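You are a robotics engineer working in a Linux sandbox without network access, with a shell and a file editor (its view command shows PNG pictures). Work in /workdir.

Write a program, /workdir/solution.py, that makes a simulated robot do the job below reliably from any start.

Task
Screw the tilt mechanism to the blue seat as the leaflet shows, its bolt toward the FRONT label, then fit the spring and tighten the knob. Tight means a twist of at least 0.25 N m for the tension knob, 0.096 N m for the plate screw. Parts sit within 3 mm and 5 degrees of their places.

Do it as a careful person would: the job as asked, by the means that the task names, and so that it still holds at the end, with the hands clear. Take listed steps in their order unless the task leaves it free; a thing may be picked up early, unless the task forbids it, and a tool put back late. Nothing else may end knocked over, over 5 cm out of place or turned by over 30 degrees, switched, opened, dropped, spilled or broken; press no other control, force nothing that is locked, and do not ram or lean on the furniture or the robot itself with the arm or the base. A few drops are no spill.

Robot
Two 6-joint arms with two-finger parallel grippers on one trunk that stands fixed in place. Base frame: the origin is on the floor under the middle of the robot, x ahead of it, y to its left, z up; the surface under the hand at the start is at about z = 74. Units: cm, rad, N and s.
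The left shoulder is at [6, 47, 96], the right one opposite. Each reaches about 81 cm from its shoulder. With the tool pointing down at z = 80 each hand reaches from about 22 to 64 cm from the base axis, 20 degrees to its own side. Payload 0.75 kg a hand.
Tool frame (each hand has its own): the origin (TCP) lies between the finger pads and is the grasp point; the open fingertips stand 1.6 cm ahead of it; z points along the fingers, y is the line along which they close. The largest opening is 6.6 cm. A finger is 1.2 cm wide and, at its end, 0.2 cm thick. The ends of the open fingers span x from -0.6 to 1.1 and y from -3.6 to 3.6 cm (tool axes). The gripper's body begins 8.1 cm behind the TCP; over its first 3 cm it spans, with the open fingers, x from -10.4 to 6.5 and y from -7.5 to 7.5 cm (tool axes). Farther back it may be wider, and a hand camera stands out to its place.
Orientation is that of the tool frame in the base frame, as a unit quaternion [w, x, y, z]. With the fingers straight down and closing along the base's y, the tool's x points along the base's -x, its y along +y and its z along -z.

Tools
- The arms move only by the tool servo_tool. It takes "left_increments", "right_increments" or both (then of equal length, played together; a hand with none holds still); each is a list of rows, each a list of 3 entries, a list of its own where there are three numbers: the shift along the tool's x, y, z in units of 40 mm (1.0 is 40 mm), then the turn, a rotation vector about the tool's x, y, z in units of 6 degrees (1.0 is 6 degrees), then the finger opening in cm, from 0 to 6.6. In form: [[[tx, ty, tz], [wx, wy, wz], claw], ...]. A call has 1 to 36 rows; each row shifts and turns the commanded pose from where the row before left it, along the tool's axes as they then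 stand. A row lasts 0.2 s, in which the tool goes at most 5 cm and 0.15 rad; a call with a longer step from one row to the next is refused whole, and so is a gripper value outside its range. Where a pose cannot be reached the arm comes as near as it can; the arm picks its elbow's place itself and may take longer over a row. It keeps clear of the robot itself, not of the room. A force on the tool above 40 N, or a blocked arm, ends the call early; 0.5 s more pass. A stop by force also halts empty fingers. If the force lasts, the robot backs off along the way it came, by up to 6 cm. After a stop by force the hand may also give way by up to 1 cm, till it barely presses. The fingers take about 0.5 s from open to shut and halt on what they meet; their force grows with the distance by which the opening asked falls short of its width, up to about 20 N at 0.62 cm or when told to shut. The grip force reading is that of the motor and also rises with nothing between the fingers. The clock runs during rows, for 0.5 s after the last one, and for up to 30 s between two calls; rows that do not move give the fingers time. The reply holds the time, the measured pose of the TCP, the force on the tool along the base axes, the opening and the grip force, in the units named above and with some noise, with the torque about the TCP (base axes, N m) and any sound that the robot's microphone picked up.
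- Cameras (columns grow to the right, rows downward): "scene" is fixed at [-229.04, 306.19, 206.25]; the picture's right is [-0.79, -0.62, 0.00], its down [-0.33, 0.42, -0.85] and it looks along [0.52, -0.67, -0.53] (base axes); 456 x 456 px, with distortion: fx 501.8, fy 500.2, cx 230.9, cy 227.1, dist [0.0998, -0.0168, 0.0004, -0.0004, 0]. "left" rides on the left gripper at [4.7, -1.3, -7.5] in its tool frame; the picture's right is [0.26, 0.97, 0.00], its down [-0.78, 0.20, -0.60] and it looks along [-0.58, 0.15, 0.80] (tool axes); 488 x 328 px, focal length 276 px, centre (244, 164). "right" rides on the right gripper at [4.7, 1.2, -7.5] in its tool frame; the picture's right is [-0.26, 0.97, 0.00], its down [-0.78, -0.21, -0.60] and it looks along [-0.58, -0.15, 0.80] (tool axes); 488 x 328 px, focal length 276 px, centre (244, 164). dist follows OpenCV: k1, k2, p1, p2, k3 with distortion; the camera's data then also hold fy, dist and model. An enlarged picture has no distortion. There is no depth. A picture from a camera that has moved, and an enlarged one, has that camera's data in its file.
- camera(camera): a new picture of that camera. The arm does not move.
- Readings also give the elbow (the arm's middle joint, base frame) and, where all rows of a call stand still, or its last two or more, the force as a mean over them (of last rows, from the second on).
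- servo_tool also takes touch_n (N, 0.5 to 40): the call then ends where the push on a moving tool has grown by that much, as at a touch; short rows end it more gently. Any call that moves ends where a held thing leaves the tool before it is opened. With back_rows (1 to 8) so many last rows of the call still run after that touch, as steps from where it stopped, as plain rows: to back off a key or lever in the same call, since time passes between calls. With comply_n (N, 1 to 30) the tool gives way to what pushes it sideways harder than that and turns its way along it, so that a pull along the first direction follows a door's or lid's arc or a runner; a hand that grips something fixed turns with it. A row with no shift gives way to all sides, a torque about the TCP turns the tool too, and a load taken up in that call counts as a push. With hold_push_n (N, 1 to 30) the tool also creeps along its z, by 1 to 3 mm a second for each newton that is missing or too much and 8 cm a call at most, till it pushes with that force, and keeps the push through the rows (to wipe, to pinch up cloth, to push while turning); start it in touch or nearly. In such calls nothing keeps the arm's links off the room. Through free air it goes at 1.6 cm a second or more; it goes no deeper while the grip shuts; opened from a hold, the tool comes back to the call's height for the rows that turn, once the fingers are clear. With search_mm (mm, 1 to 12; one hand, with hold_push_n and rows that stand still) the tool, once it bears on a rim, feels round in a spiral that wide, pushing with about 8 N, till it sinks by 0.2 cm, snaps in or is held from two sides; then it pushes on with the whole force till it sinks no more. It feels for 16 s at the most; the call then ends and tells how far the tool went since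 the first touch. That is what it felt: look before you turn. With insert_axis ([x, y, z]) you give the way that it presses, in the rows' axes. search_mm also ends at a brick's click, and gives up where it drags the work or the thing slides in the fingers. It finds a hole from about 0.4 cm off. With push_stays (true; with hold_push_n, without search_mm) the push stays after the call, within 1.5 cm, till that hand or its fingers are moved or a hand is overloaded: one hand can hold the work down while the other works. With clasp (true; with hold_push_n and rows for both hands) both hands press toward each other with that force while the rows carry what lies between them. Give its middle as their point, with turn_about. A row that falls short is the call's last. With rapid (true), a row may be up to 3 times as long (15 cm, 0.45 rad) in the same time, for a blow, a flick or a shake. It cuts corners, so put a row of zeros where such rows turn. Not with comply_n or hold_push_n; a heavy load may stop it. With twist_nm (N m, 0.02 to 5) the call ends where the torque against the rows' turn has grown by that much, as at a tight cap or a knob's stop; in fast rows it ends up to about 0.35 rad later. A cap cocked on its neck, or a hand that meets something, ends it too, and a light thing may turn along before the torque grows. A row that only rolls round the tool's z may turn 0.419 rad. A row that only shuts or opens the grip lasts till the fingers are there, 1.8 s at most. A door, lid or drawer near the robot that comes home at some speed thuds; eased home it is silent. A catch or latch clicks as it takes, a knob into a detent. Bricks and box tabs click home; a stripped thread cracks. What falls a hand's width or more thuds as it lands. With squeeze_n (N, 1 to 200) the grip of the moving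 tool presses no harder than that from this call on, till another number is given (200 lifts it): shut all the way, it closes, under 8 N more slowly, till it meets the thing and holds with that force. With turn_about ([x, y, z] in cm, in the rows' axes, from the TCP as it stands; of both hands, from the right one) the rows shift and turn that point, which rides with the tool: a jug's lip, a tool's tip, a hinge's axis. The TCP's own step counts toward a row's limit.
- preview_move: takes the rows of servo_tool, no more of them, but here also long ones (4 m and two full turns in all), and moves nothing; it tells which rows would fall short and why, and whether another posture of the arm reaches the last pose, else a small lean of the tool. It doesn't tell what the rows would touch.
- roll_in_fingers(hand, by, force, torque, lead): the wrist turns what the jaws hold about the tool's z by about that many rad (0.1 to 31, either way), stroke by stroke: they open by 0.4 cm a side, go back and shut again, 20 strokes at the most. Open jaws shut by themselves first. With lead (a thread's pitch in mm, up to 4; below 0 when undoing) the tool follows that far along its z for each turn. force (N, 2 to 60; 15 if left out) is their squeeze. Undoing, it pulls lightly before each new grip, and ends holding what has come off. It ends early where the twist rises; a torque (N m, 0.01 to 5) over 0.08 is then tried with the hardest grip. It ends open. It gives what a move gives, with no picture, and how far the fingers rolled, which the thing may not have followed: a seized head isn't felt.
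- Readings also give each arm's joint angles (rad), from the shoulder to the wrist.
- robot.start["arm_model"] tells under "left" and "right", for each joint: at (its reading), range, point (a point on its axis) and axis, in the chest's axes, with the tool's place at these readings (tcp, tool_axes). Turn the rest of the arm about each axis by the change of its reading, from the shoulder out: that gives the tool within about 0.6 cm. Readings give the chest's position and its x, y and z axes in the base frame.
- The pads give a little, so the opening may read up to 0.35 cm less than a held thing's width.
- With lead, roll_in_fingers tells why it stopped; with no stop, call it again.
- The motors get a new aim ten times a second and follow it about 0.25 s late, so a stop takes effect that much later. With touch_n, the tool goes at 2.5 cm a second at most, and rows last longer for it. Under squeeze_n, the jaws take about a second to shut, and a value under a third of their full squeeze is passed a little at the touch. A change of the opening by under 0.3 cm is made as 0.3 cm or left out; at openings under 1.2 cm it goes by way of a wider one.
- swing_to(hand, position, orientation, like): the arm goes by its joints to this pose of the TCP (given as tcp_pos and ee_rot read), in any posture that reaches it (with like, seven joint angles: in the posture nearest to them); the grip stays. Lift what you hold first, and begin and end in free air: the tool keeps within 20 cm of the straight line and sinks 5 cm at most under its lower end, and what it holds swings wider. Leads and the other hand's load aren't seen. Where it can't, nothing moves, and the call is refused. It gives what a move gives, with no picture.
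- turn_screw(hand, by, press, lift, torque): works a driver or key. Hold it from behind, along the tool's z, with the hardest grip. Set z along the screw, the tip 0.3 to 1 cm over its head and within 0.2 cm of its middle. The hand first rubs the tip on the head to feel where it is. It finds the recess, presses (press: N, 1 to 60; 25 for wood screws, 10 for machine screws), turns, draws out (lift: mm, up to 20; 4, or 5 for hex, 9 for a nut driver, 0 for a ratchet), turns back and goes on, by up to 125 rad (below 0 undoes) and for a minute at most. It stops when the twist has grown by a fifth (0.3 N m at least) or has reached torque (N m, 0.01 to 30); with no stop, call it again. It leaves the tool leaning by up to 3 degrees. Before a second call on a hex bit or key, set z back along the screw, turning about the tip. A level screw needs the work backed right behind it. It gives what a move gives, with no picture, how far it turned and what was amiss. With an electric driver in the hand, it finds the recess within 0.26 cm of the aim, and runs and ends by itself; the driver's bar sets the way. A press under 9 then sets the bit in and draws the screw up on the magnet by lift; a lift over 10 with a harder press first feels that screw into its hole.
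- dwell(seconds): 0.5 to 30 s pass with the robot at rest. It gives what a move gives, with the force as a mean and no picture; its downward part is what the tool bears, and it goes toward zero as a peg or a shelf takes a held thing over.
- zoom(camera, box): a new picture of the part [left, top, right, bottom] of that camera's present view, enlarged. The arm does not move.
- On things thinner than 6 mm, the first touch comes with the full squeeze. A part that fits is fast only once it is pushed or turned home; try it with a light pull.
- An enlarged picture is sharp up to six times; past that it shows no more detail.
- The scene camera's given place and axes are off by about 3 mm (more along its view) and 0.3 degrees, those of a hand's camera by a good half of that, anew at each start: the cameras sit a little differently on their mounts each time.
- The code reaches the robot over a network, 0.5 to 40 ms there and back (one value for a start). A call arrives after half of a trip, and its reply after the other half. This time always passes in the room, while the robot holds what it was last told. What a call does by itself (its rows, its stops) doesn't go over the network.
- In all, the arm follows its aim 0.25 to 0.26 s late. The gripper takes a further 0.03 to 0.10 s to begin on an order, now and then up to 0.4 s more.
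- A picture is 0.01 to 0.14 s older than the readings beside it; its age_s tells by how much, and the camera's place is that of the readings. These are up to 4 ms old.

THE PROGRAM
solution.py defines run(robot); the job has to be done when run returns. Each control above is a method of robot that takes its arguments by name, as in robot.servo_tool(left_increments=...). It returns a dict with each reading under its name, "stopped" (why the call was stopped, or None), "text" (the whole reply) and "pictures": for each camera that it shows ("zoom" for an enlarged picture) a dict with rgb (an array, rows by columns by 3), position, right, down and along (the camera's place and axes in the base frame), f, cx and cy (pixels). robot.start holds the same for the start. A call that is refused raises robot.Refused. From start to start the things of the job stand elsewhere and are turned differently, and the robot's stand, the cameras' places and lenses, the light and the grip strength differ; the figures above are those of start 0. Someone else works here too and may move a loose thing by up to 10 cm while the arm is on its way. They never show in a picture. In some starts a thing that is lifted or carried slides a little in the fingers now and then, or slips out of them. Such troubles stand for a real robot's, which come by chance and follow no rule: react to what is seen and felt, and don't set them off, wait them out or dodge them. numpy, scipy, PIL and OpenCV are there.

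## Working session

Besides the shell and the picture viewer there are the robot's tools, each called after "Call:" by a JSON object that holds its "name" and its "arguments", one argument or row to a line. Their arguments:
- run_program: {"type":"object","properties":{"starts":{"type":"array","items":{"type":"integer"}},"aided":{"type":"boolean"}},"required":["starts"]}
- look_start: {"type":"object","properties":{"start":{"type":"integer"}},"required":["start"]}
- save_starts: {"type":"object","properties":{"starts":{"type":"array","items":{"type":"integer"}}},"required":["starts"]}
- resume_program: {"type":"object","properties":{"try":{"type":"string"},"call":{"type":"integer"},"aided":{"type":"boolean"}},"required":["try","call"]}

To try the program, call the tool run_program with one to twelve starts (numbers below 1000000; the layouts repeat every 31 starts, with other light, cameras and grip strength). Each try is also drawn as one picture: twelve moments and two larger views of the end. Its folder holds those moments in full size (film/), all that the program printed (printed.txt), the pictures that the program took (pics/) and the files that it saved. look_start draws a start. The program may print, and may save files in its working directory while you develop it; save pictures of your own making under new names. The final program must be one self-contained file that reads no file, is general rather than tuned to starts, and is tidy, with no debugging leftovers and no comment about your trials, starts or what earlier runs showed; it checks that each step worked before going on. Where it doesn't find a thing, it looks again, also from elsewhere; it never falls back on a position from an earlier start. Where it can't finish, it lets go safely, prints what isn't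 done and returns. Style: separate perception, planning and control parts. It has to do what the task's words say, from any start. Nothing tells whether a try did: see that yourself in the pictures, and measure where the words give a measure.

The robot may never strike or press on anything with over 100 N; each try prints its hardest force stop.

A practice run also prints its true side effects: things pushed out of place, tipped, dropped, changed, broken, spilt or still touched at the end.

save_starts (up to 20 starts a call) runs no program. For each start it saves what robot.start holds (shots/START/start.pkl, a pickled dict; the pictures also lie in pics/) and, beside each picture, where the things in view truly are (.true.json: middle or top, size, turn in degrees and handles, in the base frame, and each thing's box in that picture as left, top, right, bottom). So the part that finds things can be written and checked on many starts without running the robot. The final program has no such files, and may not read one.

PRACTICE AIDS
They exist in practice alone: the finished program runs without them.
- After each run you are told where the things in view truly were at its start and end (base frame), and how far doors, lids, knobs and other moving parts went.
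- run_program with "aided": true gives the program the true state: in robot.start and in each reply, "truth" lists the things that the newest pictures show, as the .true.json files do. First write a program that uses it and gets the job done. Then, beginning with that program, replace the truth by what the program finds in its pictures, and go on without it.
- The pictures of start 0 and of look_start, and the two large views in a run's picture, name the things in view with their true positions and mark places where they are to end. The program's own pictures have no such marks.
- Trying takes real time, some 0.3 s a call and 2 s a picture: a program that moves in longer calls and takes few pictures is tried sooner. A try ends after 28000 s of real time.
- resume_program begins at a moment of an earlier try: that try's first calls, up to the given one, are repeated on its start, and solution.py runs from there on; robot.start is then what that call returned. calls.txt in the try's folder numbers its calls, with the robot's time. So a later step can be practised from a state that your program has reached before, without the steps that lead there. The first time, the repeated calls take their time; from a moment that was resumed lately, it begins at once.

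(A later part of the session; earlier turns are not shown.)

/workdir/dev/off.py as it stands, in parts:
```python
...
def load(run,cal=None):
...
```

Call:
{"name": "run_program", "arguments": {
  "starts": [220,223,226,229,232,235,238,241,244,247,249,250]
}}

```text
start 220: the program ran to its end; ended at 1715 s after 1353 calls; force stops 0; side effects: none; picture: runs/113_start220/film.png
truly, at the start (base frame, cm): blue typist seat middle [56.9, 4.7, 76.9], turned -90.0 degrees; tilt mechanism middle [55.3, 44.5, 78.9], turned 8.0 degrees; tension spring middle [57.0, -18.2, 76.0], turned -67.0 degrees; tension knob middle [61.0, -26.9, 76.4], turned -73.0 degrees; plate screw middle [44.1, -23.4, 76.2], turned -88.0 degrees; plate screw middle [44.3, -26.9, 76.2], turned -88.0 degrees; plate screw middle [44.4, -30.4, 76.2], turned -88.0 degrees; plate screw middle [44.5, -33.9, 76.2], turned -88.0 degrees; screw block middle [44.3, -28.6, 75.0], turned -88.0 degrees; cross screwdriver middle [71.9, -25.5, 84.1], turned -72.0 degrees; electric cross screwdriver middle [74.5, -33.5, 89.9], turned -72.0 degrees; way bar (green end pushed in: it drives in; red: o middle [74.0, -33.6, 84.8], slid to 0.5 (shut -0.5, open 0.5); tool block middle [73.2, -29.4, 77.5], turned -72.0 degrees; electric cross screwdriver shaft middle [74.5, -33.5, 79.5], turned to 0.0 degrees (shut 0.0, open 360.0)
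truly, at the end (base frame, cm): blue typist seat middle [56.9, 4.7, 76.9], turned -90.0 degrees; tilt mechanism middle [62.3, 4.8, 84.7], turned -90.0 degrees; tension knob middle [57.0, -0.7, 87.7], turned -20.0 degrees; plate screw middle [49.3, -5.7, 79.5], turned -157.0 degrees; plate screw middle [64.3, -5.8, 79.5], turned -30.0 degrees; screw block middle [44.1, -28.6, 75.0], turned -89.0 degrees; cross screwdriver middle [72.0, -25.5, 84.1], turned -70.0 degrees; electric cross screwdriver middle [75.2, -33.5, 89.9], turned -58.0 degrees; way bar (green end pushed in: it drives in; red: o middle [74.7, -33.7, 84.8], slid to 0.5 (shut -0.5, open 0.5); tool block middle [73.5, -29.3, 77.5], turned -70.0 degrees; electric cross screwdriver shaft middle [75.1, -33.3, 79.5], turned to -8993.0 degrees (shut 0.0, open 360.0)
truly, parts that move: way bar (green end pushed in: it drives in; red: o slides from -5 (shut) to 5 (open) mm: 5 at the start, 5 to 5 on the way, 5 at the end; electric cross screwdriver shaft turns from 0 (shut) to 360 (open) degrees: 0 at the start, -8993.1 to 0 on the way, -8993 at the end
Done: find the seat
Done: put the mechanism on the seat
Done: find the small parts and the tools
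Trouble (screw the mechanism down): a screw stands proud of the plate
Done: screw the mechanism down
Done: fit the spring
Done: put the knob on
Done: tighten the knob

start 223: the program ran to its end; ended at 1474 s after 1062 calls; force stops 0; side effects: none; picture: runs/113_start223/film.png
truly, at the start (base frame, cm): blue typist seat middle [50.8, 4.8, 76.9], turned -89.0 degrees; tilt mechanism middle [52.9, 41.7, 78.9], turned -98.0 degrees; tension spring middle [50.5, -23.8, 76.0], turned -104.0 degrees; tension knob middle [47.9, -33.3, 76.4], turned -115.0 degrees; electric cross screwdriver middle [65.2, -31.0, 89.9], turned -61.0 degrees; cross screwdriver middle [61.3, -23.6, 84.1], turned -61.0 degrees; way bar (green end pushed in: it drives in; red: o middle [64.8, -31.2, 84.8], slid to 0.5 (shut -0.5, open 0.5); screw block middle [34.1, -24.3, 75.0], turned -91.0 degrees; electric cross screwdriver shaft middle [65.3, -31.0, 79.5], turned to 0.0 degrees (shut 0.0, open 360.0); tool block middle [63.3, -27.2, 77.5], turned -61.0 degrees
truly, at the end (base frame, cm): blue typist seat middle [50.5, 4.8, 76.9], turned -90.0 degrees; tilt mechanism middle [55.9, 4.9, 84.7], turned -90.0 degrees; tension knob middle [50.6, -0.6, 87.7], turned -5.0 degrees; electric cross screwdriver middle [65.5, -31.1, 89.9], turned -68.0 degrees; cross screwdriver middle [61.4, -23.5, 84.1], turned -61.0 degrees; way bar (green end pushed in: it drives in; red: o middle [65.0, -31.2, 84.9], slid to 0.5 (shut -0.5, open 0.5); screw block middle [33.6, -24.8, 75.0], turned -92.0 degrees; electric cross screwdriver shaft middle [65.4, -30.9, 79.5], turned to -9098.0 degrees (shut 0.0, open 360.0); tool block middle [63.3, -27.2, 77.5], turned -61.0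 degrees
truly, parts that move: way bar (green end pushed in: it drives in; red: o slides from -5 (shut) to 5 (open) mm: 5 at the start, 5 to 5 on the way, 5 at the end; electric cross screwdriver shaft turns from 0 (shut) to 360 (open) degrees: 0 at the start, -9098.2 to 0 on the way, -9098 at the end
Done: find the seat
Done: put the mechanism on the seat
Done: find the small parts and the tools
Done: screw the mechanism down
Done: fit the spring
Done: put the knob on
Done: tighten the knob

start 226: the program ran to its end; ended at 1527 s after 1147 calls; force stops 0; side effects: none; picture: runs/113_start226/film.png
truly, at the start (base frame, cm): blue typist seat middle [49.0, 4.3, 76.9], turned -95.0 degrees; tilt mechanism middle [42.6, 39.8, 78.9], turned -93.0 degrees; tension knob middle [42.0, -35.6, 76.4], turned -94.0 degrees; electric cross screwdriver middle [52.8, -34.0, 89.9], turned -103.0 degrees; way bar (green end pushed in: it drives in; red: o middle [52.3, -33.9, 84.8], slid to 0.5 (shut -0.5, open 0.5); tool block middle [53.8, -29.9, 77.5], turned -103.0 degrees
truly, at the end (base frame, cm): blue typist seat middle [48.9, 4.4, 76.9], turned -96.0 degrees; tilt mechanism middle [54.2, 3.9, 84.7], turned -95.0 degrees; tension knob middle [48.4, -1.1, 87.7], turned -16.0 degrees; plate screw middle [40.4, -5.3, 79.5], turned -165.0 degrees; plate screw middle [55.3, -6.8, 79.5], turned 28.0 degrees; plate screw middle [57.4, 14.1, 79.5], turned -130.0 degrees; electric cross screwdriver middle [52.7, -33.8, 89.9], turned -110.0 degrees; way bar (green end pushed in: it drives in; red: o middle [52.3, -33.7, 84.8], slid to 0.5 (shut -0.5, open 0.5); cross screwdriver middle [54.7, -25.9, 84.1], turned -103.0 degrees; electric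 cross screwdriver shaft middle [52.8, -34.0, 79.5], turned to -9177.9 degrees (shut 0.0, open 360.0); tool block middle [53.8, -29.9, 77.5], turned -103.0 degrees
truly, parts that move: way bar (green end pushed in: it drives in; red: o slides from -5 (shut) to 5 (open) mm: 5 at the start, 5 to 5 on the way, 5 at the end; electric cross screwdriver shaft turns from 0 (shut) to 360 (open) degrees: 0 at the start, -9178 to 0 on the way, -9177.9 at the end
Done: find the seat
Done: put the mechanism on the seat
Done: find the small parts and the tools
Done: screw the mechanism down
Done: fit the spring
Done: put the knob on
Done: tighten the knob

start 229: the program ran to its end; ended at 1446 s after 1031 calls; force stops 0; side effects: none; picture: runs/113_start229/film.png
truly, at the start (base frame, cm): blue typist seat middle [46.4, 2.3, 76.9], turned -92.0 degrees; tilt mechanism middle [45.5, 37.2, 78.9], turned -86.0 degrees; tension spring middle [38.7, -21.7, 76.0], turned -93.0 degrees; tension knob middle [39.8, -32.4, 76.4], turned -102.0 degrees; plate screw middle [31.5, -31.5, 76.2], turned -83.0 degrees; plate screw middle [31.9, -34.9, 76.2], turned -83.0 degrees; electric cross screwdriver middle [56.1, -34.7, 89.9], turned -72.0 degrees; screw block middle [31.3, -29.7, 75.0], turned -83.0 degrees; cross screwdriver middle [53.5, -26.7, 84.1], turned -72.0 degrees; way bar (green end pushed in: it drives in; red: o middle [55.6, -34.8, 84.8], slid to 0.5 (shut -0.5, open 0.5); electric cross screwdriver shaft middle [56.1, -34.6, 79.5], turned to 0.0 degrees (shut 0.0, open 360.0); tool block middle [54.8, -30.6, 77.5], turned -72.0 degrees
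truly, at the end (base frame, cm): blue typist seat middle [46.4, 2.3, 76.9], turned -93.0 degrees; tilt mechanism middle [51.8, 2.0, 84.7], turned -93.0 degrees; tension knob middle [46.2, -3.3, 87.7], turned -69.0 degrees; screw block middle [31.3, -29.9, 75.0], turned -83.0 degrees; electric cross screwdriver middle [56.4, -34.4, 89.9], turned -65.0 degrees; cross screwdriver middle [53.5, -26.7, 84.1], turned -71.0 degrees; way bar (green end pushed in: it drives in; red: o middle [55.9, -34.7, 84.9], slid to 0.5 (shut -0.5, open 0.5); electric cross screwdriver shaft middle [56.2, -34.6, 79.5], turned to -9159.5 degrees (shut 0.0, open 360.0); tool block middle [54.9, -30.6, 77.5], turned -71.0 degrees
truly, parts that move: way bar (green end pushed in: it drives in; red: o slides from -5 (shut) to 5 (open) mm: 5 at the start, 5 to 5 on the way, 5 at the end; electric cross screwdriver shaft turns from 0 (shut) to 360 (open) degrees: 0 at the start, -9159.5 to 0.3 on the way, -9159.5 at the end
Done: find the seat
Done: put the mechanism on the seat
Done: find the small parts and the tools
Done: screw the mechanism down
Done: fit the spring
Done: put the knob on
Done: tighten the knob

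start 232: the program ran to its end; ended at 1794 s after 1373 calls; force stops 0; side effects: none; picture: runs/113_start232/film.png
truly, at the start (base frame, cm): blue typist seat middle [48.5, 3.4, 76.9], turned -94.0 degrees; tilt mechanism middle [43.2, 41.1, 78.9], turned -79.0 degrees; tension spring middle [38.9, -25.4, 76.0], turned 91.0 degrees; tension knob middle [42.7, -35.9, 76.4], turned -84.0 degrees; plate screw middle [33.4, -23.8, 76.2], turned -93.0 degrees; plate screw middle [33.3, -27.3, 76.2], turned -93.0 degrees; plate screw middle [33.1, -30.8, 76.2], turned -93.0 degrees; plate screw middle [32.9, -34.3, 76.2], turned -93.0 degrees; electric cross screwdriver middle [56.0, -34.9, 89.9], turned -100.0 degrees; screw block middle [33.2, -29.0, 75.0], turned -93.0 degrees; cross screwdriver middle [57.5, -26.7, 84.1], turned -100.0 degrees; way bar (green end pushed in: it drives in; red: o middle [55.5, -34.8, 84.8], slid to 0.5 (shut -0.5, open 0.5); tool block middle [56.8, -30.7, 77.5], turned -100.0 degrees
truly, at the end (base frame, cm): blue typist seat middle [48.5, 3.4, 76.9], turned -94.0 degrees; tilt mechanism middle [53.9, 3.0, 84.7], turned -94.0 degrees; tension spring middle [48.2, -2.1, 85.9], turned -37.0 degrees; tension knob middle [48.2, -2.1, 87.7], turned 71.0 degrees; plate screw middle [40.3, -6.6, 79.5], turned 138.0 degrees; plate screw middle [55.3, -7.6, 79.5], turned -15.0 degrees; plate screw middle [56.7, 13.3, 79.5], turned -128.0 degrees; electric cross screwdriver middle [56.0, -34.7, 89.9], turned -107.0 degrees; screw block middle [32.9, -29.1, 75.0], turned -93.0 degrees; cross screwdriver middle [57.6, -26.7, 84.1], turned -100.0 degrees; way bar (green end pushed in: it drives in; red: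 o middle [55.5, -34.7, 84.8], slid to 0.5 (shut -0.5, open 0.5); electric cross screwdriver shaft middle [56.1, -34.9, 79.5], turned to -9265.6 degrees (shut 0.0, open 360.0); tool block middle [56.8, -30.7, 77.5], turned -100.0 degrees
truly, parts that move: way bar (green end pushed in: it drives in; red: o slides from -5 (shut) to 5 (open) mm: 5 at the start, 5 to 5 on the way, 5 at the end; electric cross screwdriver shaft turns from 0 (shut) to 360 (open) degrees: 0 at the start, -9265.6 to 0 on the way, -9265.6 at the end
Done: find the seat
Done: put the mechanism on the seat
Trouble (find the small parts and the tools): not found: screw block, tension knob
Done: find the small parts and the tools
Done: screw the mechanism down
Done: fit the spring
Done: put the knob on
Done: tighten the knob

start 235: the program ran to its end; ended at 1494 s after 1079 calls; force stops 0; side effects: none; picture: runs/113_start235/film.png
truly, at the start (base frame, cm): blue typist seat middle [49.4, 6.2, 76.9], turned -92.0 degrees; tilt mechanism middle [48.1, 43.6, 78.9], turned -94.0 degrees; tension spring middle [41.7, -19.0, 76.0], turned -112.0 degrees; tension knob middle [38.3, -33.2, 76.4], turned 80.0 degrees; electric cross screwdriver middle [53.3, -31.5, 89.9], turned -118.0 degrees; electric cross screwdriver shaft middle [53.4, -31.6, 79.5], turned to 0.0 degrees (shut 0.0, open 360.0); cross screwdriver middle [57.4, -24.2, 84.1], turned -118.0 degrees; tool block middle [55.4, -27.9, 77.5], turned -118.0 degrees; screw block middle [29.8, -27.2, 75.0], turned -83.0 degrees
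truly, at the end (base frame, cm): blue typist seat middle [49.3, 6.3, 76.9], turned -93.0 degrees; tilt mechanism middle [54.7, 6.0, 84.7], turned -93.0 degrees; tension spring middle [49.1, 0.7, 85.9], turned -32.0 degrees; tension knob middle [49.1, 0.8, 87.7], turned -134.0 degrees; plate screw middle [41.4, -3.9, 79.5], turned -161.0 degrees; plate screw middle [56.4, -4.6, 79.5], turned 67.0 degrees; electric cross screwdriver middle [53.2, -31.4, 89.9], turned -103.0 degrees; way bar (green end pushed in: it drives in; red: o middle [52.8, -31.3, 84.8], slid to 0.5 (shut -0.5, open 0.5); cross screwdriver middle [57.4, -24.2, 84.1], turned -118.0 degrees; electric cross screwdriver shaft middle [53.4, -31.5, 79.5], turned to -9082.0 degrees (shut 0.0, open 360.0); tool block middle [55.4, -27.9, 77.5], turned -118.0 degrees; screw block middle [29.5, -27.5, 75.0], turned -83.0 degrees
truly, parts that move: electric cross screwdriver shaft turns from 0 (shut) to 360 (open) degrees: 0 at the start, -9082 to 0.6 on the way, -9082 at the end; way bar (green end pushed in: it drives in; red: o slides from -5 (shut) to 5 (open) mm: 5 at the start, 5 to 5 on the way, 5 at the end
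Done: find the seat
Done: put the mechanism on the seat
Done: find the small parts and the tools
Done: screw the mechanism down
Done: fit the spring
Done: put the knob on
Done: tighten the knob

start 238: the program ran to its end; ended at 1393 s after 1014 calls; force stops 0; side effects: none; picture: runs/113_start238/film.png
truly, at the start (base frame, cm): blue typist seat middle [47.7, 3.7, 76.9], turned -94.0 degrees; tilt mechanism middle [46.6, 40.4, 78.9], turned -85.0 degrees; tension spring middle [51.2, -21.6, 76.0], turned -99.0 degrees; tension knob middle [42.3, -28.3, 76.4], turned -7.0 degrees; plate screw middle [30.9, -27.5, 76.2], turned -82.0 degrees; plate screw middle [31.5, -30.9, 76.2], turned -82.0 degrees; plate screw middle [32.0, -34.4, 76.2], turned -82.0 degrees; screw block middle [31.2, -29.2, 75.0], turned -82.0 degrees; electric cross screwdriver middle [63.5, -31.7, 89.9], turned -110.0 degrees; way bar (green end pushed in: it drives in; red: o middle [63.1, -31.5, 84.8], slid to 0.5 (shut -0.5, open 0.5); cross screwdriver middle [66.4, -23.8, 84.1], turned -110.0 degrees; electric cross screwdriver shaft middle [63.6, -31.7, 79.5], turned to 0.0 degrees (shut 0.0, open 360.0); tool block middle [65.0, -27.7, 77.5], turned -110.0 degrees
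truly, at the end (base frame, cm): blue typist seat middle [47.6, 3.7, 76.9], turned -94.0 degrees; tilt mechanism middle [52.9, 3.2, 84.7], turned -94.0 degrees; tension knob middle [47.2, -1.9, 87.7], turned -2.0 degrees; plate screw middle [39.4, -6.3, 79.5], turned -155.0 degrees; screw block middle [31.0, -29.3, 75.0], turned -81.0 degrees; electric cross screwdriver middle [63.4, -31.5, 89.9], turned -95.0 degrees; way bar (green end pushed in: it drives in; red: o middle [63.0, -31.5, 84.8], slid to 0.5 (shut -0.5, open 0.5); cross screwdriver middle [66.4, -23.8, 84.1], turned -110.0 degrees; electric cross screwdriver shaft middle [63.5, -31.6, 79.5], turned to -9165.0 degrees (shut 0.0, open 360.0); tool block middle [65.0, -27.7, 77.5], turned -110.0 degrees
truly, parts that move: way bar (green end pushed in: it drives in; red: o slides from -5 (shut) to 5 (open) mm: 5 at the start, 5 to 5 on the way, 5 at the end; electric cross screwdriver shaft turns from 0 (shut) to 360 (open) degrees: 0 at the start, -9165 to 0.1 on the way, -9165 at the end
Done: find the seat
Done: put the mechanism on the seat
Done: find the small parts and the tools
Done: screw the mechanism down
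Done: fit the spring
Done: put the knob on
Done: tighten the knob

start 241: the program ran to its end; ended at 1472 s after 1094 calls; force stops 0; side effects: none; picture: runs/113_start241/film.png
truly, at the start (base frame, cm): blue typist seat middle [47.9, 5.2, 76.9], turned -86.0 degrees; tilt mechanism middle [51.3, 41.7, 78.9], turned -92.0 degrees; tension spring middle [41.0, -24.4, 76.0], turned -107.0 degrees; tension knob middle [39.1, -34.5, 76.4], turned 20.0 degrees; electric cross screwdriver middle [51.7, -34.3, 89.9], turned -106.0 degrees; way bar (green end pushed in: it drives in; red: o middle [51.3, -34.1, 84.8], slid to 0.5 (shut -0.5, open 0.5); cross screwdriver middle [54.1, -26.3, 84.1], turned -106.0 degrees; tool block middle [53.0, -30.2, 77.5], turned -106.0 degrees
truly, at the end (base frame, cm): blue typist seat middle [48.0, 5.3, 76.9], turned -86.0 degrees; tilt mechanism middle [53.4, 5.7, 84.7], turned -86.0 degrees; tension knob middle [48.5, -0.2, 87.7], turned 166.0 degrees; electric cross screwdriver middle [52.0, -34.2, 89.9], turned -112.0 degrees; way bar (green end pushed in: it drives in; red: o middle [51.5, -34.1, 84.9], slid to 0.5 (shut -0.5, open 0.5); cross screwdriver middle [54.1, -26.3, 84.1], turned -106.0 degrees; electric cross screwdriver shaft middle [51.9, -34.3, 79.5], turned to -9086.3 degrees (shut 0.0, open 360.0); tool block middle [53.0, -30.2, 77.5], turned -106.0 degrees
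truly, parts that move: way bar (green end pushed in: it drives in; red: o slides from -5 (shut) to 5 (open) mm: 5 at the start, 5 to 5 on the way, 5 at the end; electric cross screwdriver shaft turns from 0 (shut) to 360 (open) degrees: 0 at the start, -9086.3 to 0 on the way, -9086.3 at the end
Done: find the seat
Done: put the mechanism on the seat
Done: find the small parts and the tools
Done: screw the mechanism down
Done: fit the spring
Done: put the knob on
Done: tighten the knob

start 244: the program ran to its end; ended at 1585 s after 1210 calls; force stops 0; side effects: none; picture: runs/113_start244/film.png
truly, at the start (base frame, cm): blue typist seat middle [52.5, 4.2, 76.9], turned -89.0 degrees; tilt mechanism middle [51.3, 40.2, 78.9], turned -100.0 degrees; tension spring middle [38.8, -18.0, 76.0], turned -86.0 degrees; tension knob middle [54.0, -20.3, 76.4], turned -99.0 degrees; plate screw middle [36.6, -28.3, 76.2], turned -74.0 degrees; plate screw middle [37.5, -31.7, 76.2], turned -74.0 degrees; plate screw middle [38.5, -35.1, 76.2], turned -74.0 degrees; electric cross screwdriver middle [64.2, -33.7, 89.9], turned -112.0 degrees; screw block middle [37.1, -30.0, 75.0], turned -74.0 degrees; way bar (green end pushed in: it drives in; red: o middle [63.8, -33.5, 84.8], slid to 0.5 (shut -0.5, open 0.5); cross screwdriver middle [67.4, -26.0, 84.1], turned -112.0 degrees; tool block middle [65.9, -29.8, 77.5], turned -112.0 degrees
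truly, at the end (base frame, cm): blue typist seat middle [52.2, 4.1, 76.9], turned -90.0 degrees; tilt mechanism middle [57.6, 4.2, 84.7], turned -90.0 degrees; tension knob middle [52.3, -1.4, 87.7], turned -129.0 degrees; plate screw middle [44.8, -6.4, 79.5], turned -146.0 degrees; plate screw middle [59.8, -6.3, 79.5], turned 80.0 degrees; electric cross screwdriver middle [64.4, -33.6, 89.9], turned -105.0 degrees; screw block middle [36.8, -30.2, 75.0], turned -75.0 degrees; way bar (green end pushed in: it drives in; red: o middle [63.9, -33.5, 84.9], slid to 0.5 (shut -0.5, open 0.5); cross screwdriver middle [67.5, -26.0, 84.1], turned -112.0 degrees; electric cross screwdriver shaft middle [64.3, -33.7, 79.5], turned to -15268.1 degrees (shut 0.0, open 360.0); tool block middle [65.9, -29.8, 77.5], turned -112.0 degrees
truly, parts that move: way bar (green end pushed in: it drives in; red: o slides from -5 (shut) to 5 (open) mm: 5 at the start, 5 to 5 on the way, 5 at the end; electric cross screwdriver shaft turns from 0 (shut) to 360 (open) degrees: 0 at the start, -15268.2 to 0.1 on the way, -15268.1 at the end
Done: find the seat
Done: put the mechanism on the seat
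Done: find the small parts and the tools
Done: screw the mechanism down
Done: fit the spring
Done: put the knob on
Done: tighten the knob

start 247: the program ran to its end; ended at 1533 s after 1152 calls; force stops 0; side effects: none; picture: runs/113_start247/film.png
truly, at the start (base frame, cm): blue typist seat middle [48.5, 4.8, 76.9], turned -96.0 degrees; tilt mechanism middle [45.8, 42.6, 78.9], turned -96.0 degrees; tension spring middle [40.2, -22.1, 76.0], turned -112.0 degrees; tension knob middle [45.4, -30.0, 76.4], turned -149.0 degrees; electric cross screwdriver middle [57.8, -36.2, 89.9], turned -81.0 degrees; cross screwdriver middle [56.7, -27.9, 84.1], turned -81.0 degrees; screw block middle [32.1, -25.8, 75.0], turned -106.0 degrees; way bar (green end pushed in: it drives in; red: o middle [57.3, -36.3, 84.8], slid to 0.5 (shut -0.5, open 0.5); electric cross screwdriver shaft middle [57.9, -36.2, 79.5], turned to 0.0 degrees (shut 0.0, open 360.0); tool block middle [57.3, -32.0, 77.5], turned -81.0 degrees
truly, at the end (base frame, cm): blue typist seat middle [48.6, 4.8, 76.9], turned -96.0 degrees; tilt mechanism middle [53.8, 4.2, 84.7], turned -96.0 degrees; tension spring middle [48.0, -0.6, 85.9], turned -89.0 degrees; tension knob middle [48.0, -0.7, 87.7], turned -42.0 degrees; electric cross screwdriver middle [58.0, -36.2, 89.9], turned -68.0 degrees; cross screwdriver middle [56.7, -27.9, 84.1], turned -81.0 degrees; screw block middle [31.8, -26.1, 75.0], turned -106.0 degrees; way bar (green end pushed in: it drives in; red: o middle [57.5, -36.4, 84.8], slid to 0.5 (shut -0.5, open 0.5); electric cross screwdriver shaft middle [58.1, -36.2, 79.5], turned to -12616.9 degrees (shut 0.0, open 360.0); tool block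 middle [57.4, -32.0, 77.5], turned -81.0 degrees
truly, parts that move: way bar (green end pushed in: it drives in; red: o slides from -5 (shut) to 5 (open) mm: 5 at the start, 5 to 5 on the way, 5 at the end; electric cross screwdriver shaft turns from 0 (shut) to 360 (open) degrees: 0 at the start, -12616.9 to 0 on the way, -12616.9 at the end
Done: find the seat
Done: put the mechanism on the seat
Done: find the small parts and the tools
Done: screw the mechanism down
Done: fit the spring
Done: put the knob on
Done: tighten the knob

start 249: the program ran to its end; ended at 2167 s after 1679 calls; force stops 0; side effects: none; picture: runs/113_start249/film.png
truly, at the start (base frame, cm): blue typist seat middle [60.9, 6.3, 76.9], turned -92.0 degrees; tilt mechanism middle [54.2, 43.3, 78.9], turned -78.0 degrees; tension spring middle [52.6, -24.7, 76.0], turned -123.0 degrees; tension knob middle [51.4, -33.5, 76.4], turned -80.0 degrees; plate screw middle [41.3, -18.5, 76.2], turned -80.0 degrees; plate screw middle [41.9, -21.9, 76.2], turned -80.0 degrees; plate screw middle [42.5, -25.4, 76.2], turned -80.0 degrees; plate screw middle [43.1, -28.8, 76.2], turned -80.0 degrees; screw block middle [42.2, -23.7, 75.0], turned -80.0 degrees; cross screwdriver middle [61.9, -27.0, 84.1], turned -79.0 degrees; electric cross screwdriver middle [63.4, -35.3, 89.9], turned -79.0 degrees; way bar (green end pushed in: it drives in; red: o middle [62.9, -35.3, 84.8], slid to 0.5 (shut -0.5, open 0.5); tool block middle [62.7, -31.1, 77.5], turned -79.0 degrees; electric cross screwdriver shaft middle [63.4, -35.2, 79.5], turned to 0.0 degrees (shut 0.0, open 360.0)
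truly, at the end (base frame, cm): blue typist seat middle [63.0, 9.1, 76.9], turned -88.0 degrees; tilt mechanism middle [68.3, 9.3, 84.7], turned -88.0 degrees; tension knob middle [63.2, 3.6, 87.7], turned 0.0 degrees; plate screw middle [55.8, -1.6, 79.5], turned -139.0 degrees; plate screw middle [70.8, -1.2, 79.5], turned 138.0 degrees; plate screw middle [70.2, 19.8, 79.5], turned -24.0 degrees; screw block middle [42.3, -23.8, 75.0], turned -81.0 degrees; cross screwdriver middle [62.0, -27.0, 84.1], turned -79.0 degrees; electric cross screwdriver middle [63.8, -35.3, 89.9], turned -66.0 degrees; way bar (green end pushed in: it drives in; red: o middle [63.3, -35.5, 84.9], slid to 0.5 (shut -0.5, open 0.5); tool block middle [62.8, -31.1, 77.5], turned -79.0 degrees; electric cross screwdriver shaft middle [63.6, -35.3, 79.5], turned to -9268.8 degrees (shut 0.0, open 360.0)
truly, parts that move: way bar (green end pushed in: it drives in; red: o slides from -5 (shut) to 5 (open) mm: 5 at the start, 5 to 5 on the way, 5 at the end; electric cross screwdriver shaft turns from 0 (shut) to 360 (open) degrees: 0 at the start, -9268.8 to 0 on the way, -9268.8 at the end
Done: find the seat
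Done: put the mechanism on the seat
Done: find the small parts and the tools
Trouble (screw the mechanism down): a screw stands proud of the plate
Done: screw the mechanism down
Done: fit the spring
Done: put the knob on
Done: tighten the knob

start 250: the program ran to its end; ended at 1710 s after 1364 calls; force stops 0; side effects: none; picture: runs/113_start250/film.png
truly, at the start (base frame, cm): blue typist seat middle [52.2, 5.0, 76.9], turned 93.0 degrees; tilt mechanism middle [53.1, 44.4, 78.9], turned -20.0 degrees; tension spring middle [49.4, -20.3, 76.0], turned -72.0 degrees; tension knob middle [43.7, -30.5, 76.4], turned -48.0 degrees; plate screw middle [34.2, -21.6, 76.2], turned -93.0 degrees; plate screw middle [34.0, -25.1, 76.2], turned -93.0 degrees; plate screw middle [33.8, -28.6, 76.2], turned -93.0 degrees; plate screw middle [33.6, -32.1, 76.2], turned -93.0 degrees; screw block middle [33.9, -26.8, 75.0], turned -93.0 degrees; electric cross screwdriver middle [63.5, -34.6, 89.9], turned -89.0 degrees; cross screwdriver middle [63.4, -26.3, 84.1], turned -89.0 degrees; way bar (green end pushed in: it drives in; red: o middle [63.0, -34.7, 84.8], slid to 0.5 (shut -0.5, open 0.5); electric cross screwdriver shaft middle [63.6, -34.6, 79.5], turned to 0.0 degrees (shut 0.0, open 360.0); tool block middle [63.5, -30.4, 77.5], turned -89.0 degrees
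truly, at the end (base frame, cm): blue typist seat middle [52.2, 5.0, 76.9], turned 93.0 degrees; tilt mechanism middle [47.0, 4.7, 84.7], turned 93.0 degrees; tension knob middle [52.0, 10.4, 87.7], turned 67.0 degrees; plate screw middle [45.2, -5.9, 79.5], turned -172.0 degrees; screw block middle [33.6, -27.0, 75.0], turned -94.0 degrees; cross screwdriver middle [63.5, -26.3, 84.1], turned -89.0 degrees; electric cross screwdriver middle [63.8, -34.4, 89.9], turned -102.0 degrees; way bar (green end pushed in: it drives in; red: o middle [63.2, -34.4, 84.9], slid to 0.5 (shut -0.5, open 0.5); electric cross screwdriver shaft middle [63.6, -34.6, 79.5], turned to -9110.2 degrees (shut 0.0, open 360.0); tool block middle [63.5, -30.4, 77.5], turned -89.0 degrees
truly, parts that move: way bar (green end pushed in: it drives in; red: o slides from -5 (shut) to 5 (open) mm: 5 at the start, 5 to 5 on the way, 5 at the end; electric cross screwdriver shaft turns from 0 (shut) to 360 (open) degrees: 0 at the start, -9110.2 to 0 on the way, -9110.2 at the end
Done: find the seat
Done: put the mechanism on the seat
Done: find the small parts and the tools
Done: screw the mechanism down
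Done: fit the spring
Done: put the knob on
Done: tighten the knob
```

```bash
cd /workdir; ls runs/113_start249 runs/113_start249/pics | head -20; ls runs/113_start249/pics | wc -l; grep -n -i "click" runs/113_start249/calls.txt | head; sed -n 800,812p runs/113_start249/calls.txt | cut -c1-200
```

```text
runs/113_start249:
calls.txt
film
film.png
pics
printed.txt
solution.py

runs/113_start249/pics:
000_left.json
000_left.png
000_right.json
000_right.png
000_scene.json
000_scene.png
005_left.json
005_left.png
009_left.json
009_left.png
014_left.json
390
800 865.5 s dwell
801 866.3 s swing_to
802 867.3 s dwell
803 868.0 s swing_to
804 869.1 s dwell
805 869.8 s swing_to
806 870.8 s dwell
807 871.6 s swing_to
808 872.6 s dwell
809 873.4 s swing_to
810 874.4 s dwell
811 875.2 s swing_to
812 876.1 s swing_to
```

View /workdir/runs/113_start249/film.png

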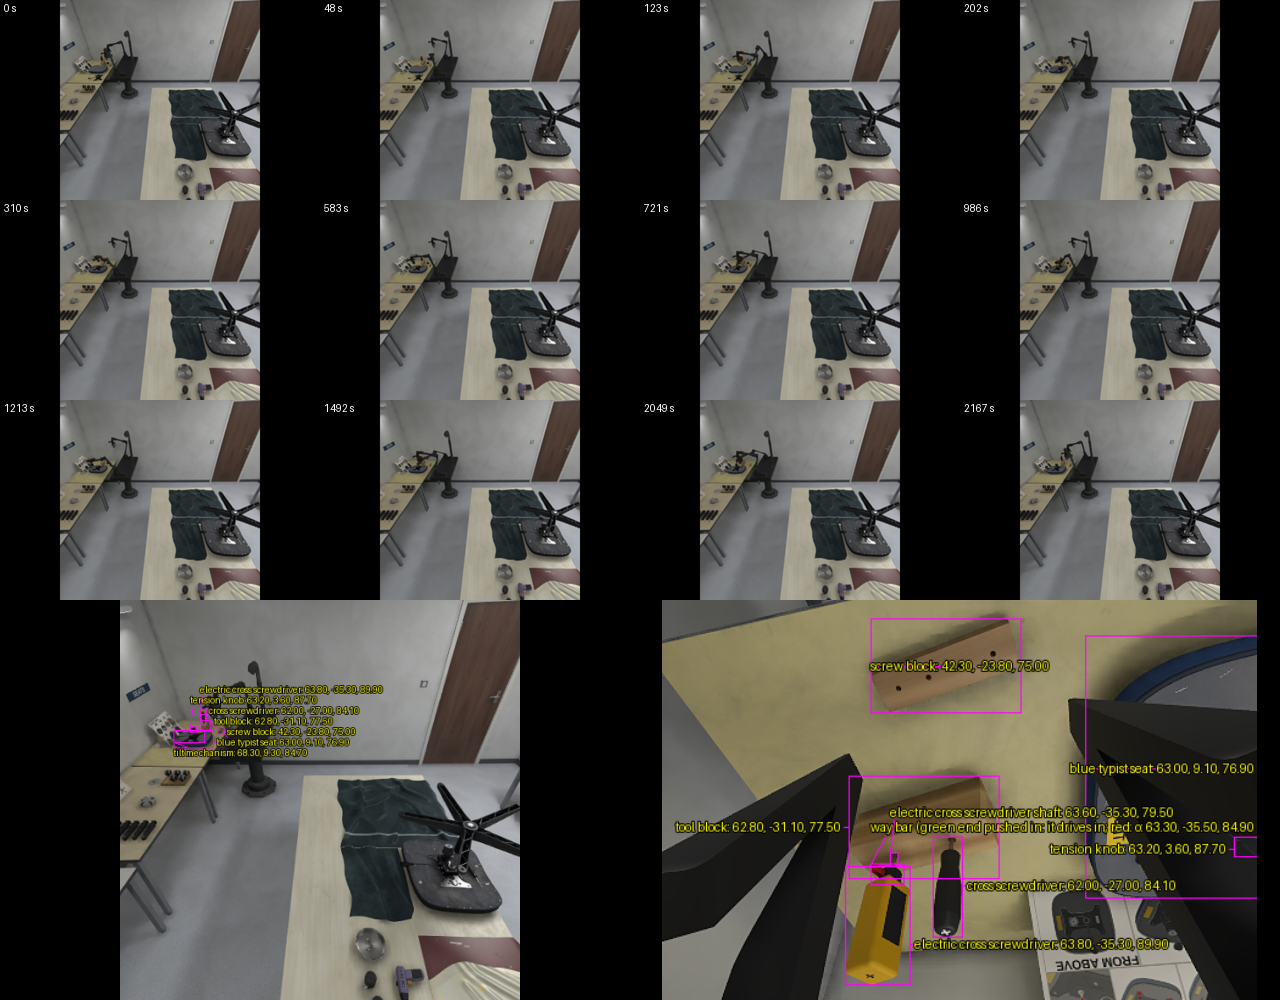

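```bash
cd /workdir && ls runs/113_start249/pics | tail -12; cat runs/113_start249/pics/$(ls runs/113_start249/pics | grep zoom | grep json | tail -1)
```

```text
931_right.json
931_right.png
932_zoom.json
932_zoom.png
949_left.json
949_left.png
950_zoom.json
950_zoom.png
986_left.json
986_left.png
987_zoom.json
987_zoom.png
{"position": [65.81, 22.16, 109.76], "right": [-0.5809, -0.7544, 0.3057], "down": [-0.7328, 0.3214, -0.5998], "along": [0.3542, -0.5724, -0.7395], "f": 1653.6, "cx": 578.0, "cy": -588.1, "age_s": 0.07}
```

```bash
cd /workdir && cat > t106.py <<'E'
import json,glob,sys,numpy as np,cv2,os
seats={220:(56.9,4.7),223:(50.5,4.8),226:(48.9,4.4),229:(46.4,2.3),232:(48.5,3.4),235:(49.3,6.3),238:(47.6,3.7),241:(48,5.3),244:(52.2,4.1),247:(48.6,4.8),249:(63,9.1),250:(52.2,5)}
rows=[]
for s,c in seats.items():
    fs=sorted(glob.glob(f'runs/113_start{s}/pics/*_zoom.json'),key=lambda f:int(os.path.basename(f).split('_')[0]))
    last={}
    for f in fs:
        d=json.load(open(f)); h,w=328,488
        ray=np.array(d['along'])+np.array(d['right'])*(w/2-d['cx'])/d['f']+np.array(d['down'])*(h/2-d['cy'])/d['f']
        p=np.array(d['position']); t=(80.1-p[2])/ray[2]; P=p+t*ray; size=h/d['f']*t
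        for sx in(-1,1):
            for sy in(-1,1):
                if np.hypot(P[0]-c[0]-7.5*sx,P[1]-c[1]-10.5*sy)<4 and size<6.5: last[sx,sy]=f
    ims=[]
    for k in sorted(last):
        im=cv2.imread(last[k].replace('.json','.png')); h,w=im.shape[:2]
        im=cv2.resize(im[:,w//2-h//2:w//2+h//2],(170,170),interpolation=cv2.INTER_AREA); im=(255*(im/255.)**0.7).astype('u1')
        cv2.putText(im,f"{s}:{os.path.basename(last[k]).split('_')[0]}",(2,14),0,0.45,(0,255,255),1); ims.append(im)
    while len(ims)<4: ims.append(np.zeros((170,170,3),'u1'))
    rows.append(np.hstack(ims))
cv2.imwrite('m1.png',np.hstack([np.vstack(rows[:6]),np.vstack(rows[6:])]))
E
python t106.py
```

```text
(no output)
```

View /workdir/m1.png

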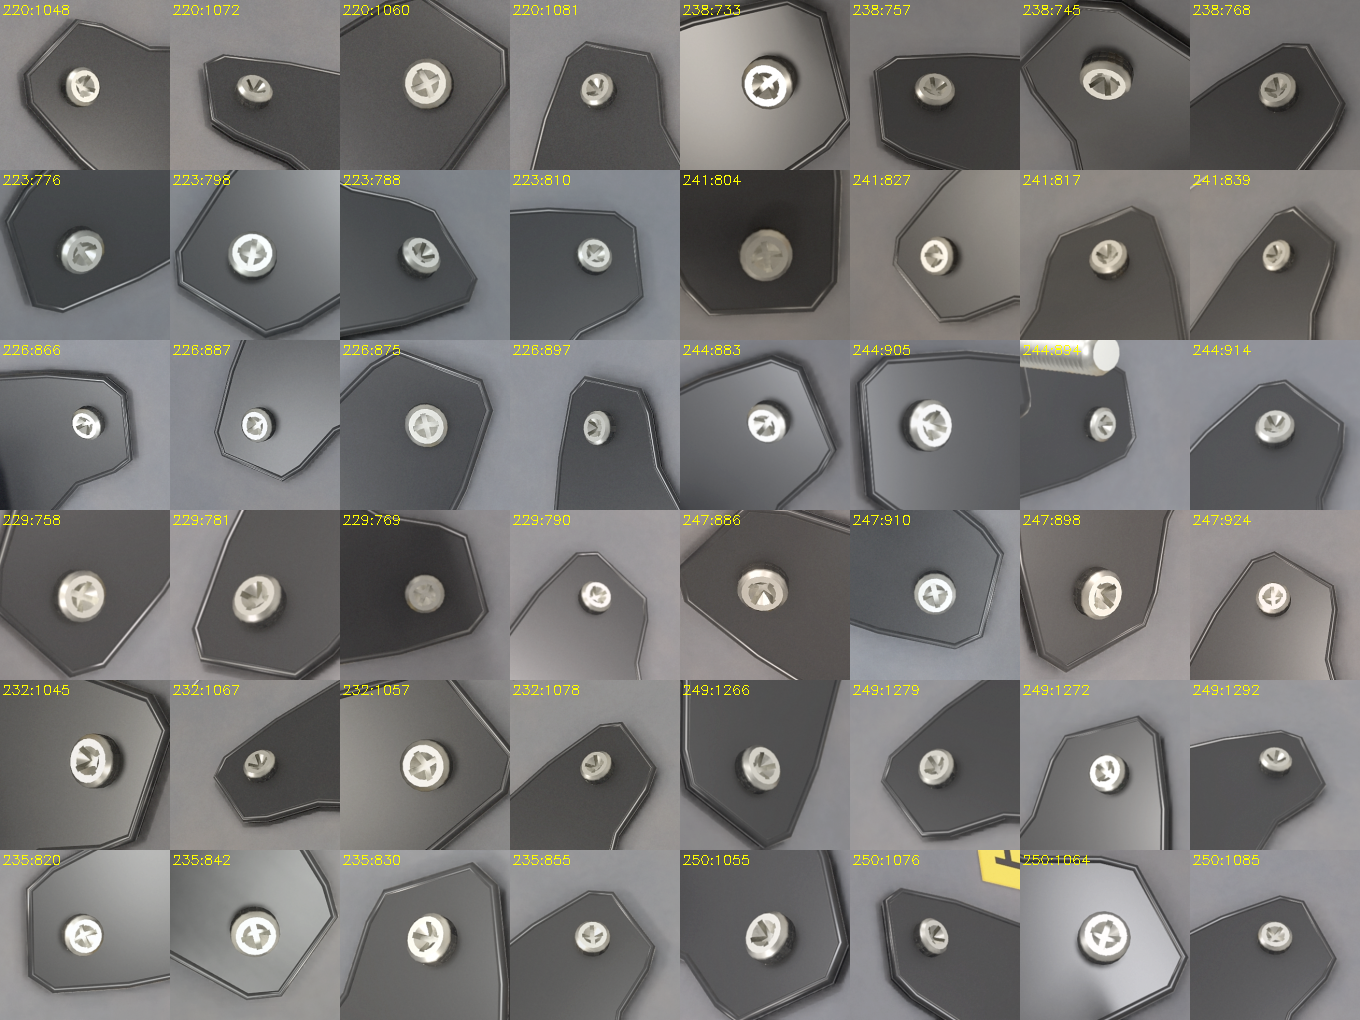

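```bash
cd /workdir && cat > t107.py <<'E'
import json,glob,sys,numpy as np,cv2,os
s,a,b=sys.argv[1],int(sys.argv[2]),int(sys.argv[3])
fs=sorted(glob.glob(f'runs/{s}/pics/*.json'),key=lambda f:int(os.path.basename(f).split('_')[0]))
for f in fs:
    n=int(os.path.basename(f).split('_')[0])
    if not a<=n<=b or ('zoom' not in f and len(sys.argv)<5): continue
    d=json.load(open(f)); h,w=328,488
    ray=np.array(d['along'])+np.array(d['right'])*(w/2-d['cx'])/d['f']+np.array(d['down'])*(h/2-d['cy'])/d['f']
    p=np.array(d['position']); t=(80.1-p[2])/ray[2]; P=p+t*ray; size=h/d['f']*t
    print(f"{n}:{p.round().astype(int)}>{P[:2].round().astype(int)}/{size:.0f}".replace(' ',','),end='  ')
E
python t107.py 113_start249 400 1300 | sed 's/\[,*/[/g; s/,,*/,/g'; echo; python t107.py 113_start220 400 1090| sed 's/\[,*/[/g; s/,,*/,/g'
```

```text
400:[49,-1,103]>[52,-4]/5  424:[59,11,105]>[68,-5]/6  428:[61,15,98]>[68,17]/4  431:[56,18,96]>[54,17]/4  434:[52,4,102]>[53,-4]/4  464:[59,2,100]>[68,-4]/4  469:[68,21,97]>[69,17]/3  472:[59,16,101]>[53,17]/4  475:[57,7,102]>[53,-4]/5  499:[45,-10,96]>[53,-6]/3  503:[49,-26,96]>[44,-29]/3  524:[47,-9,90]>[53,-5]/3  539:[50,-15,99]>[54,-5]/4  564:[60,20,88]>[70,17]/3  581:[64,16,97]>[69,17]/4  589:[54,-17,98]>[54,-3]/4  593:[48,-26,94]>[43,-25]/3  613:[47,-9,90]>[53,-5]/3  628:[50,-4,96]>[53,-5]/4  653:[45,17,88]>[54,18]/3  669:[48,11,97]>[54,18]/4  676:[60,-14,96]>[68,-7]/4  680:[51,-24,97]>[43,-22]/4  697:[61,-11,86]>[71,-4]/4  748:[63,-11,96]>[69,-6]/3  751:[55,-7,98]>[53,-5]/4  755:[44,-11,98]>[41,-18]/4  774:[47,-9,90]>[53,-5]/3  815:[47,-9,95]>[54,-4]/4  845:[51,-10,105]>[57,-3]/5  878:[64,-10,105]>[70,-5]/5  913:[66,-9,105]>[69,-5]/5  932:[47,-6,109]>[43,2]/6  950:[51,23,109]>[54,15]/5  987:[66,22,110]>[70,15]/5  1020:[67,22,110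]>[70,15]/5  1026:[45,6,112]>[40,-2]/6  1045:[59,-41,107]>[67,-33]/5  1046:[59,-41,107]>[65,-34]/5  1054:[60,-41,103]>[66,-34]/5  1069:[51,-15,102]>[53,-3]/5  1072:[50,-2,98]>[53,-5]/4  1076:[37,-9,92]>[52,-6]/4  1080:[50,-14,99]>[67,-5]/5  1084:[64,-16,104]>[70,-2]/6  1088:[53,1,101]>[68,-3]/5  1091:[43,10,104]>[54,19]/6  1095:[52,-4,99]>[54,20]/6  1099:[51,5,104]>[53,16]/5  1102:[57,2,101]>[68,16]/5  1106:[55,2,100]>[69,18]/6  1109:[58,2,102]>[71,19]/6  1157:[60,-41,105]>[67,-33]/5  1162:[43,-8,108]>[42,4]/6  1182:[66,23,109]>[69,15]/5  1207:[68,23,110]>[69,15]/6  1212:[45,6,113]>[40,-2]/6  1229:[59,-41,106]>[67,-33]/5  1230:[59,-41,106]>[65,-34]/5  1243:[60,-41,103]>[66,-34]/5  1259:[59,-18,103]>[52,-2]/6  1262:[49,-6,100]>[53,-4]/4  1266:[43,2,94]>[53,-3]/4  1269:[50,-3,99]>[68,-4]/5  1272:[61,-14,100]>[69,-3]/5  1276:[61,-5,103]>[67,-5]/5  1279:[55,2,101]>[53,17]/5  1282:[44,12,99]>[54,15]/4  1285:[42,0,94]>[54,14]/4  1289:[51,7,97]>[68,16]/5  1292:[60,-3,101]>[69,18]/6  1296:[56,4,101]>[68,16]/5  
400:[57,24,102]>[65,15]/5  407:[45,-12,101]>[50,-5]/4  410:[45,-25,98]>[45,-29]/4  429:[43,-9,92]>[49,-5]/3  444:[40,-5,101]>[50,-5]/4  465:[42,18,90]>[50,14]/3  479:[46,16,96]>[50,15]/4  485:[53,-8,101]>[65,-6]/5  488:[55,-22,94]>[46,-25]/3  509:[56,-10,89]>[65,-5]/3  527:[63,-12,96]>[65,-5]/4  530:[58,-10,99]>[49,-5]/4  534:[45,-20,91]>[44,-22]/3  556:[43,-9,92]>[49,-5]/3  607:[46,-9,96]>[50,-5]/4  643:[52,-12,105]>[49,-4]/5  676:[63,-13,106]>[65,-5]/5  704:[63,-12,106]>[65,-5]/5  719:[41,-6,108]>[37,2]/5  743:[46,21,108]>[48,15]/5  775:[61,21,109]>[65,15]/5  805:[62,21,110]>[65,15]/5  811:[40,4,112]>[37,0]/6  829:[70,-39,106]>[75,-33]/5  830:[70,-39,106]>[74,-34]/5  840:[70,-39,103]>[75,-34]/4  854:[44,0,99]>[48,-6]/4  857:[52,-9,102]>[48,-6]/4  860:[37,-12,104]>[48,-6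]/5  863:[52,-11,104]>[63,-6]/5  867:[66,-20,101]>[64,-5]/5  872:[50,-22,93]>[66,-6]/5  876:[47,-1,98]>[50,16]/5  879:[35,9,98]>[50,16]/5  882:[45,9,104]>[50,16]/5  885:[46,8,100]>[65,16]/6  888:[50,3,100]>[66,16]/6  891:[49,5,100]>[65,14]/5  934:[72,-40,104]>[76,-33]/5  949:[41,-6,108]>[37,3]/6  970:[60,20,109]>[64,15]/5  991:[60,20,109]>[64,16]/5  997:[40,5,111]>[37,-1]/6  1015:[70,-39,106]>[75,-33]/5  1016:[70,-39,106]>[74,-34]/5  1024:[70,-39,102]>[75,-34]/4  1042:[56,-9,105]>[49,-5]/5  1045:[44,-1,103]>[49,-5]/5  1048:[43,-16,101]>[50,-5]/5  1052:[54,-15,101]>[65,-6]/5  1056:[52,0,105]>[64,-5]/5  1060:[65,-10,99]>[64,-5]/4  1065:[51,7,97]>[49,16]/4  1068:[39,14,100]>[49,16]/4  1072:[42,-3,98]>[50,16]/5  1075:[50,1,100]>[65,15]/6  1078:[46,9,99]>[65,15]/5  1081:[56,0,102]>[64,15]/5  1084:[57,-3,105]>[56,0]/6  
```

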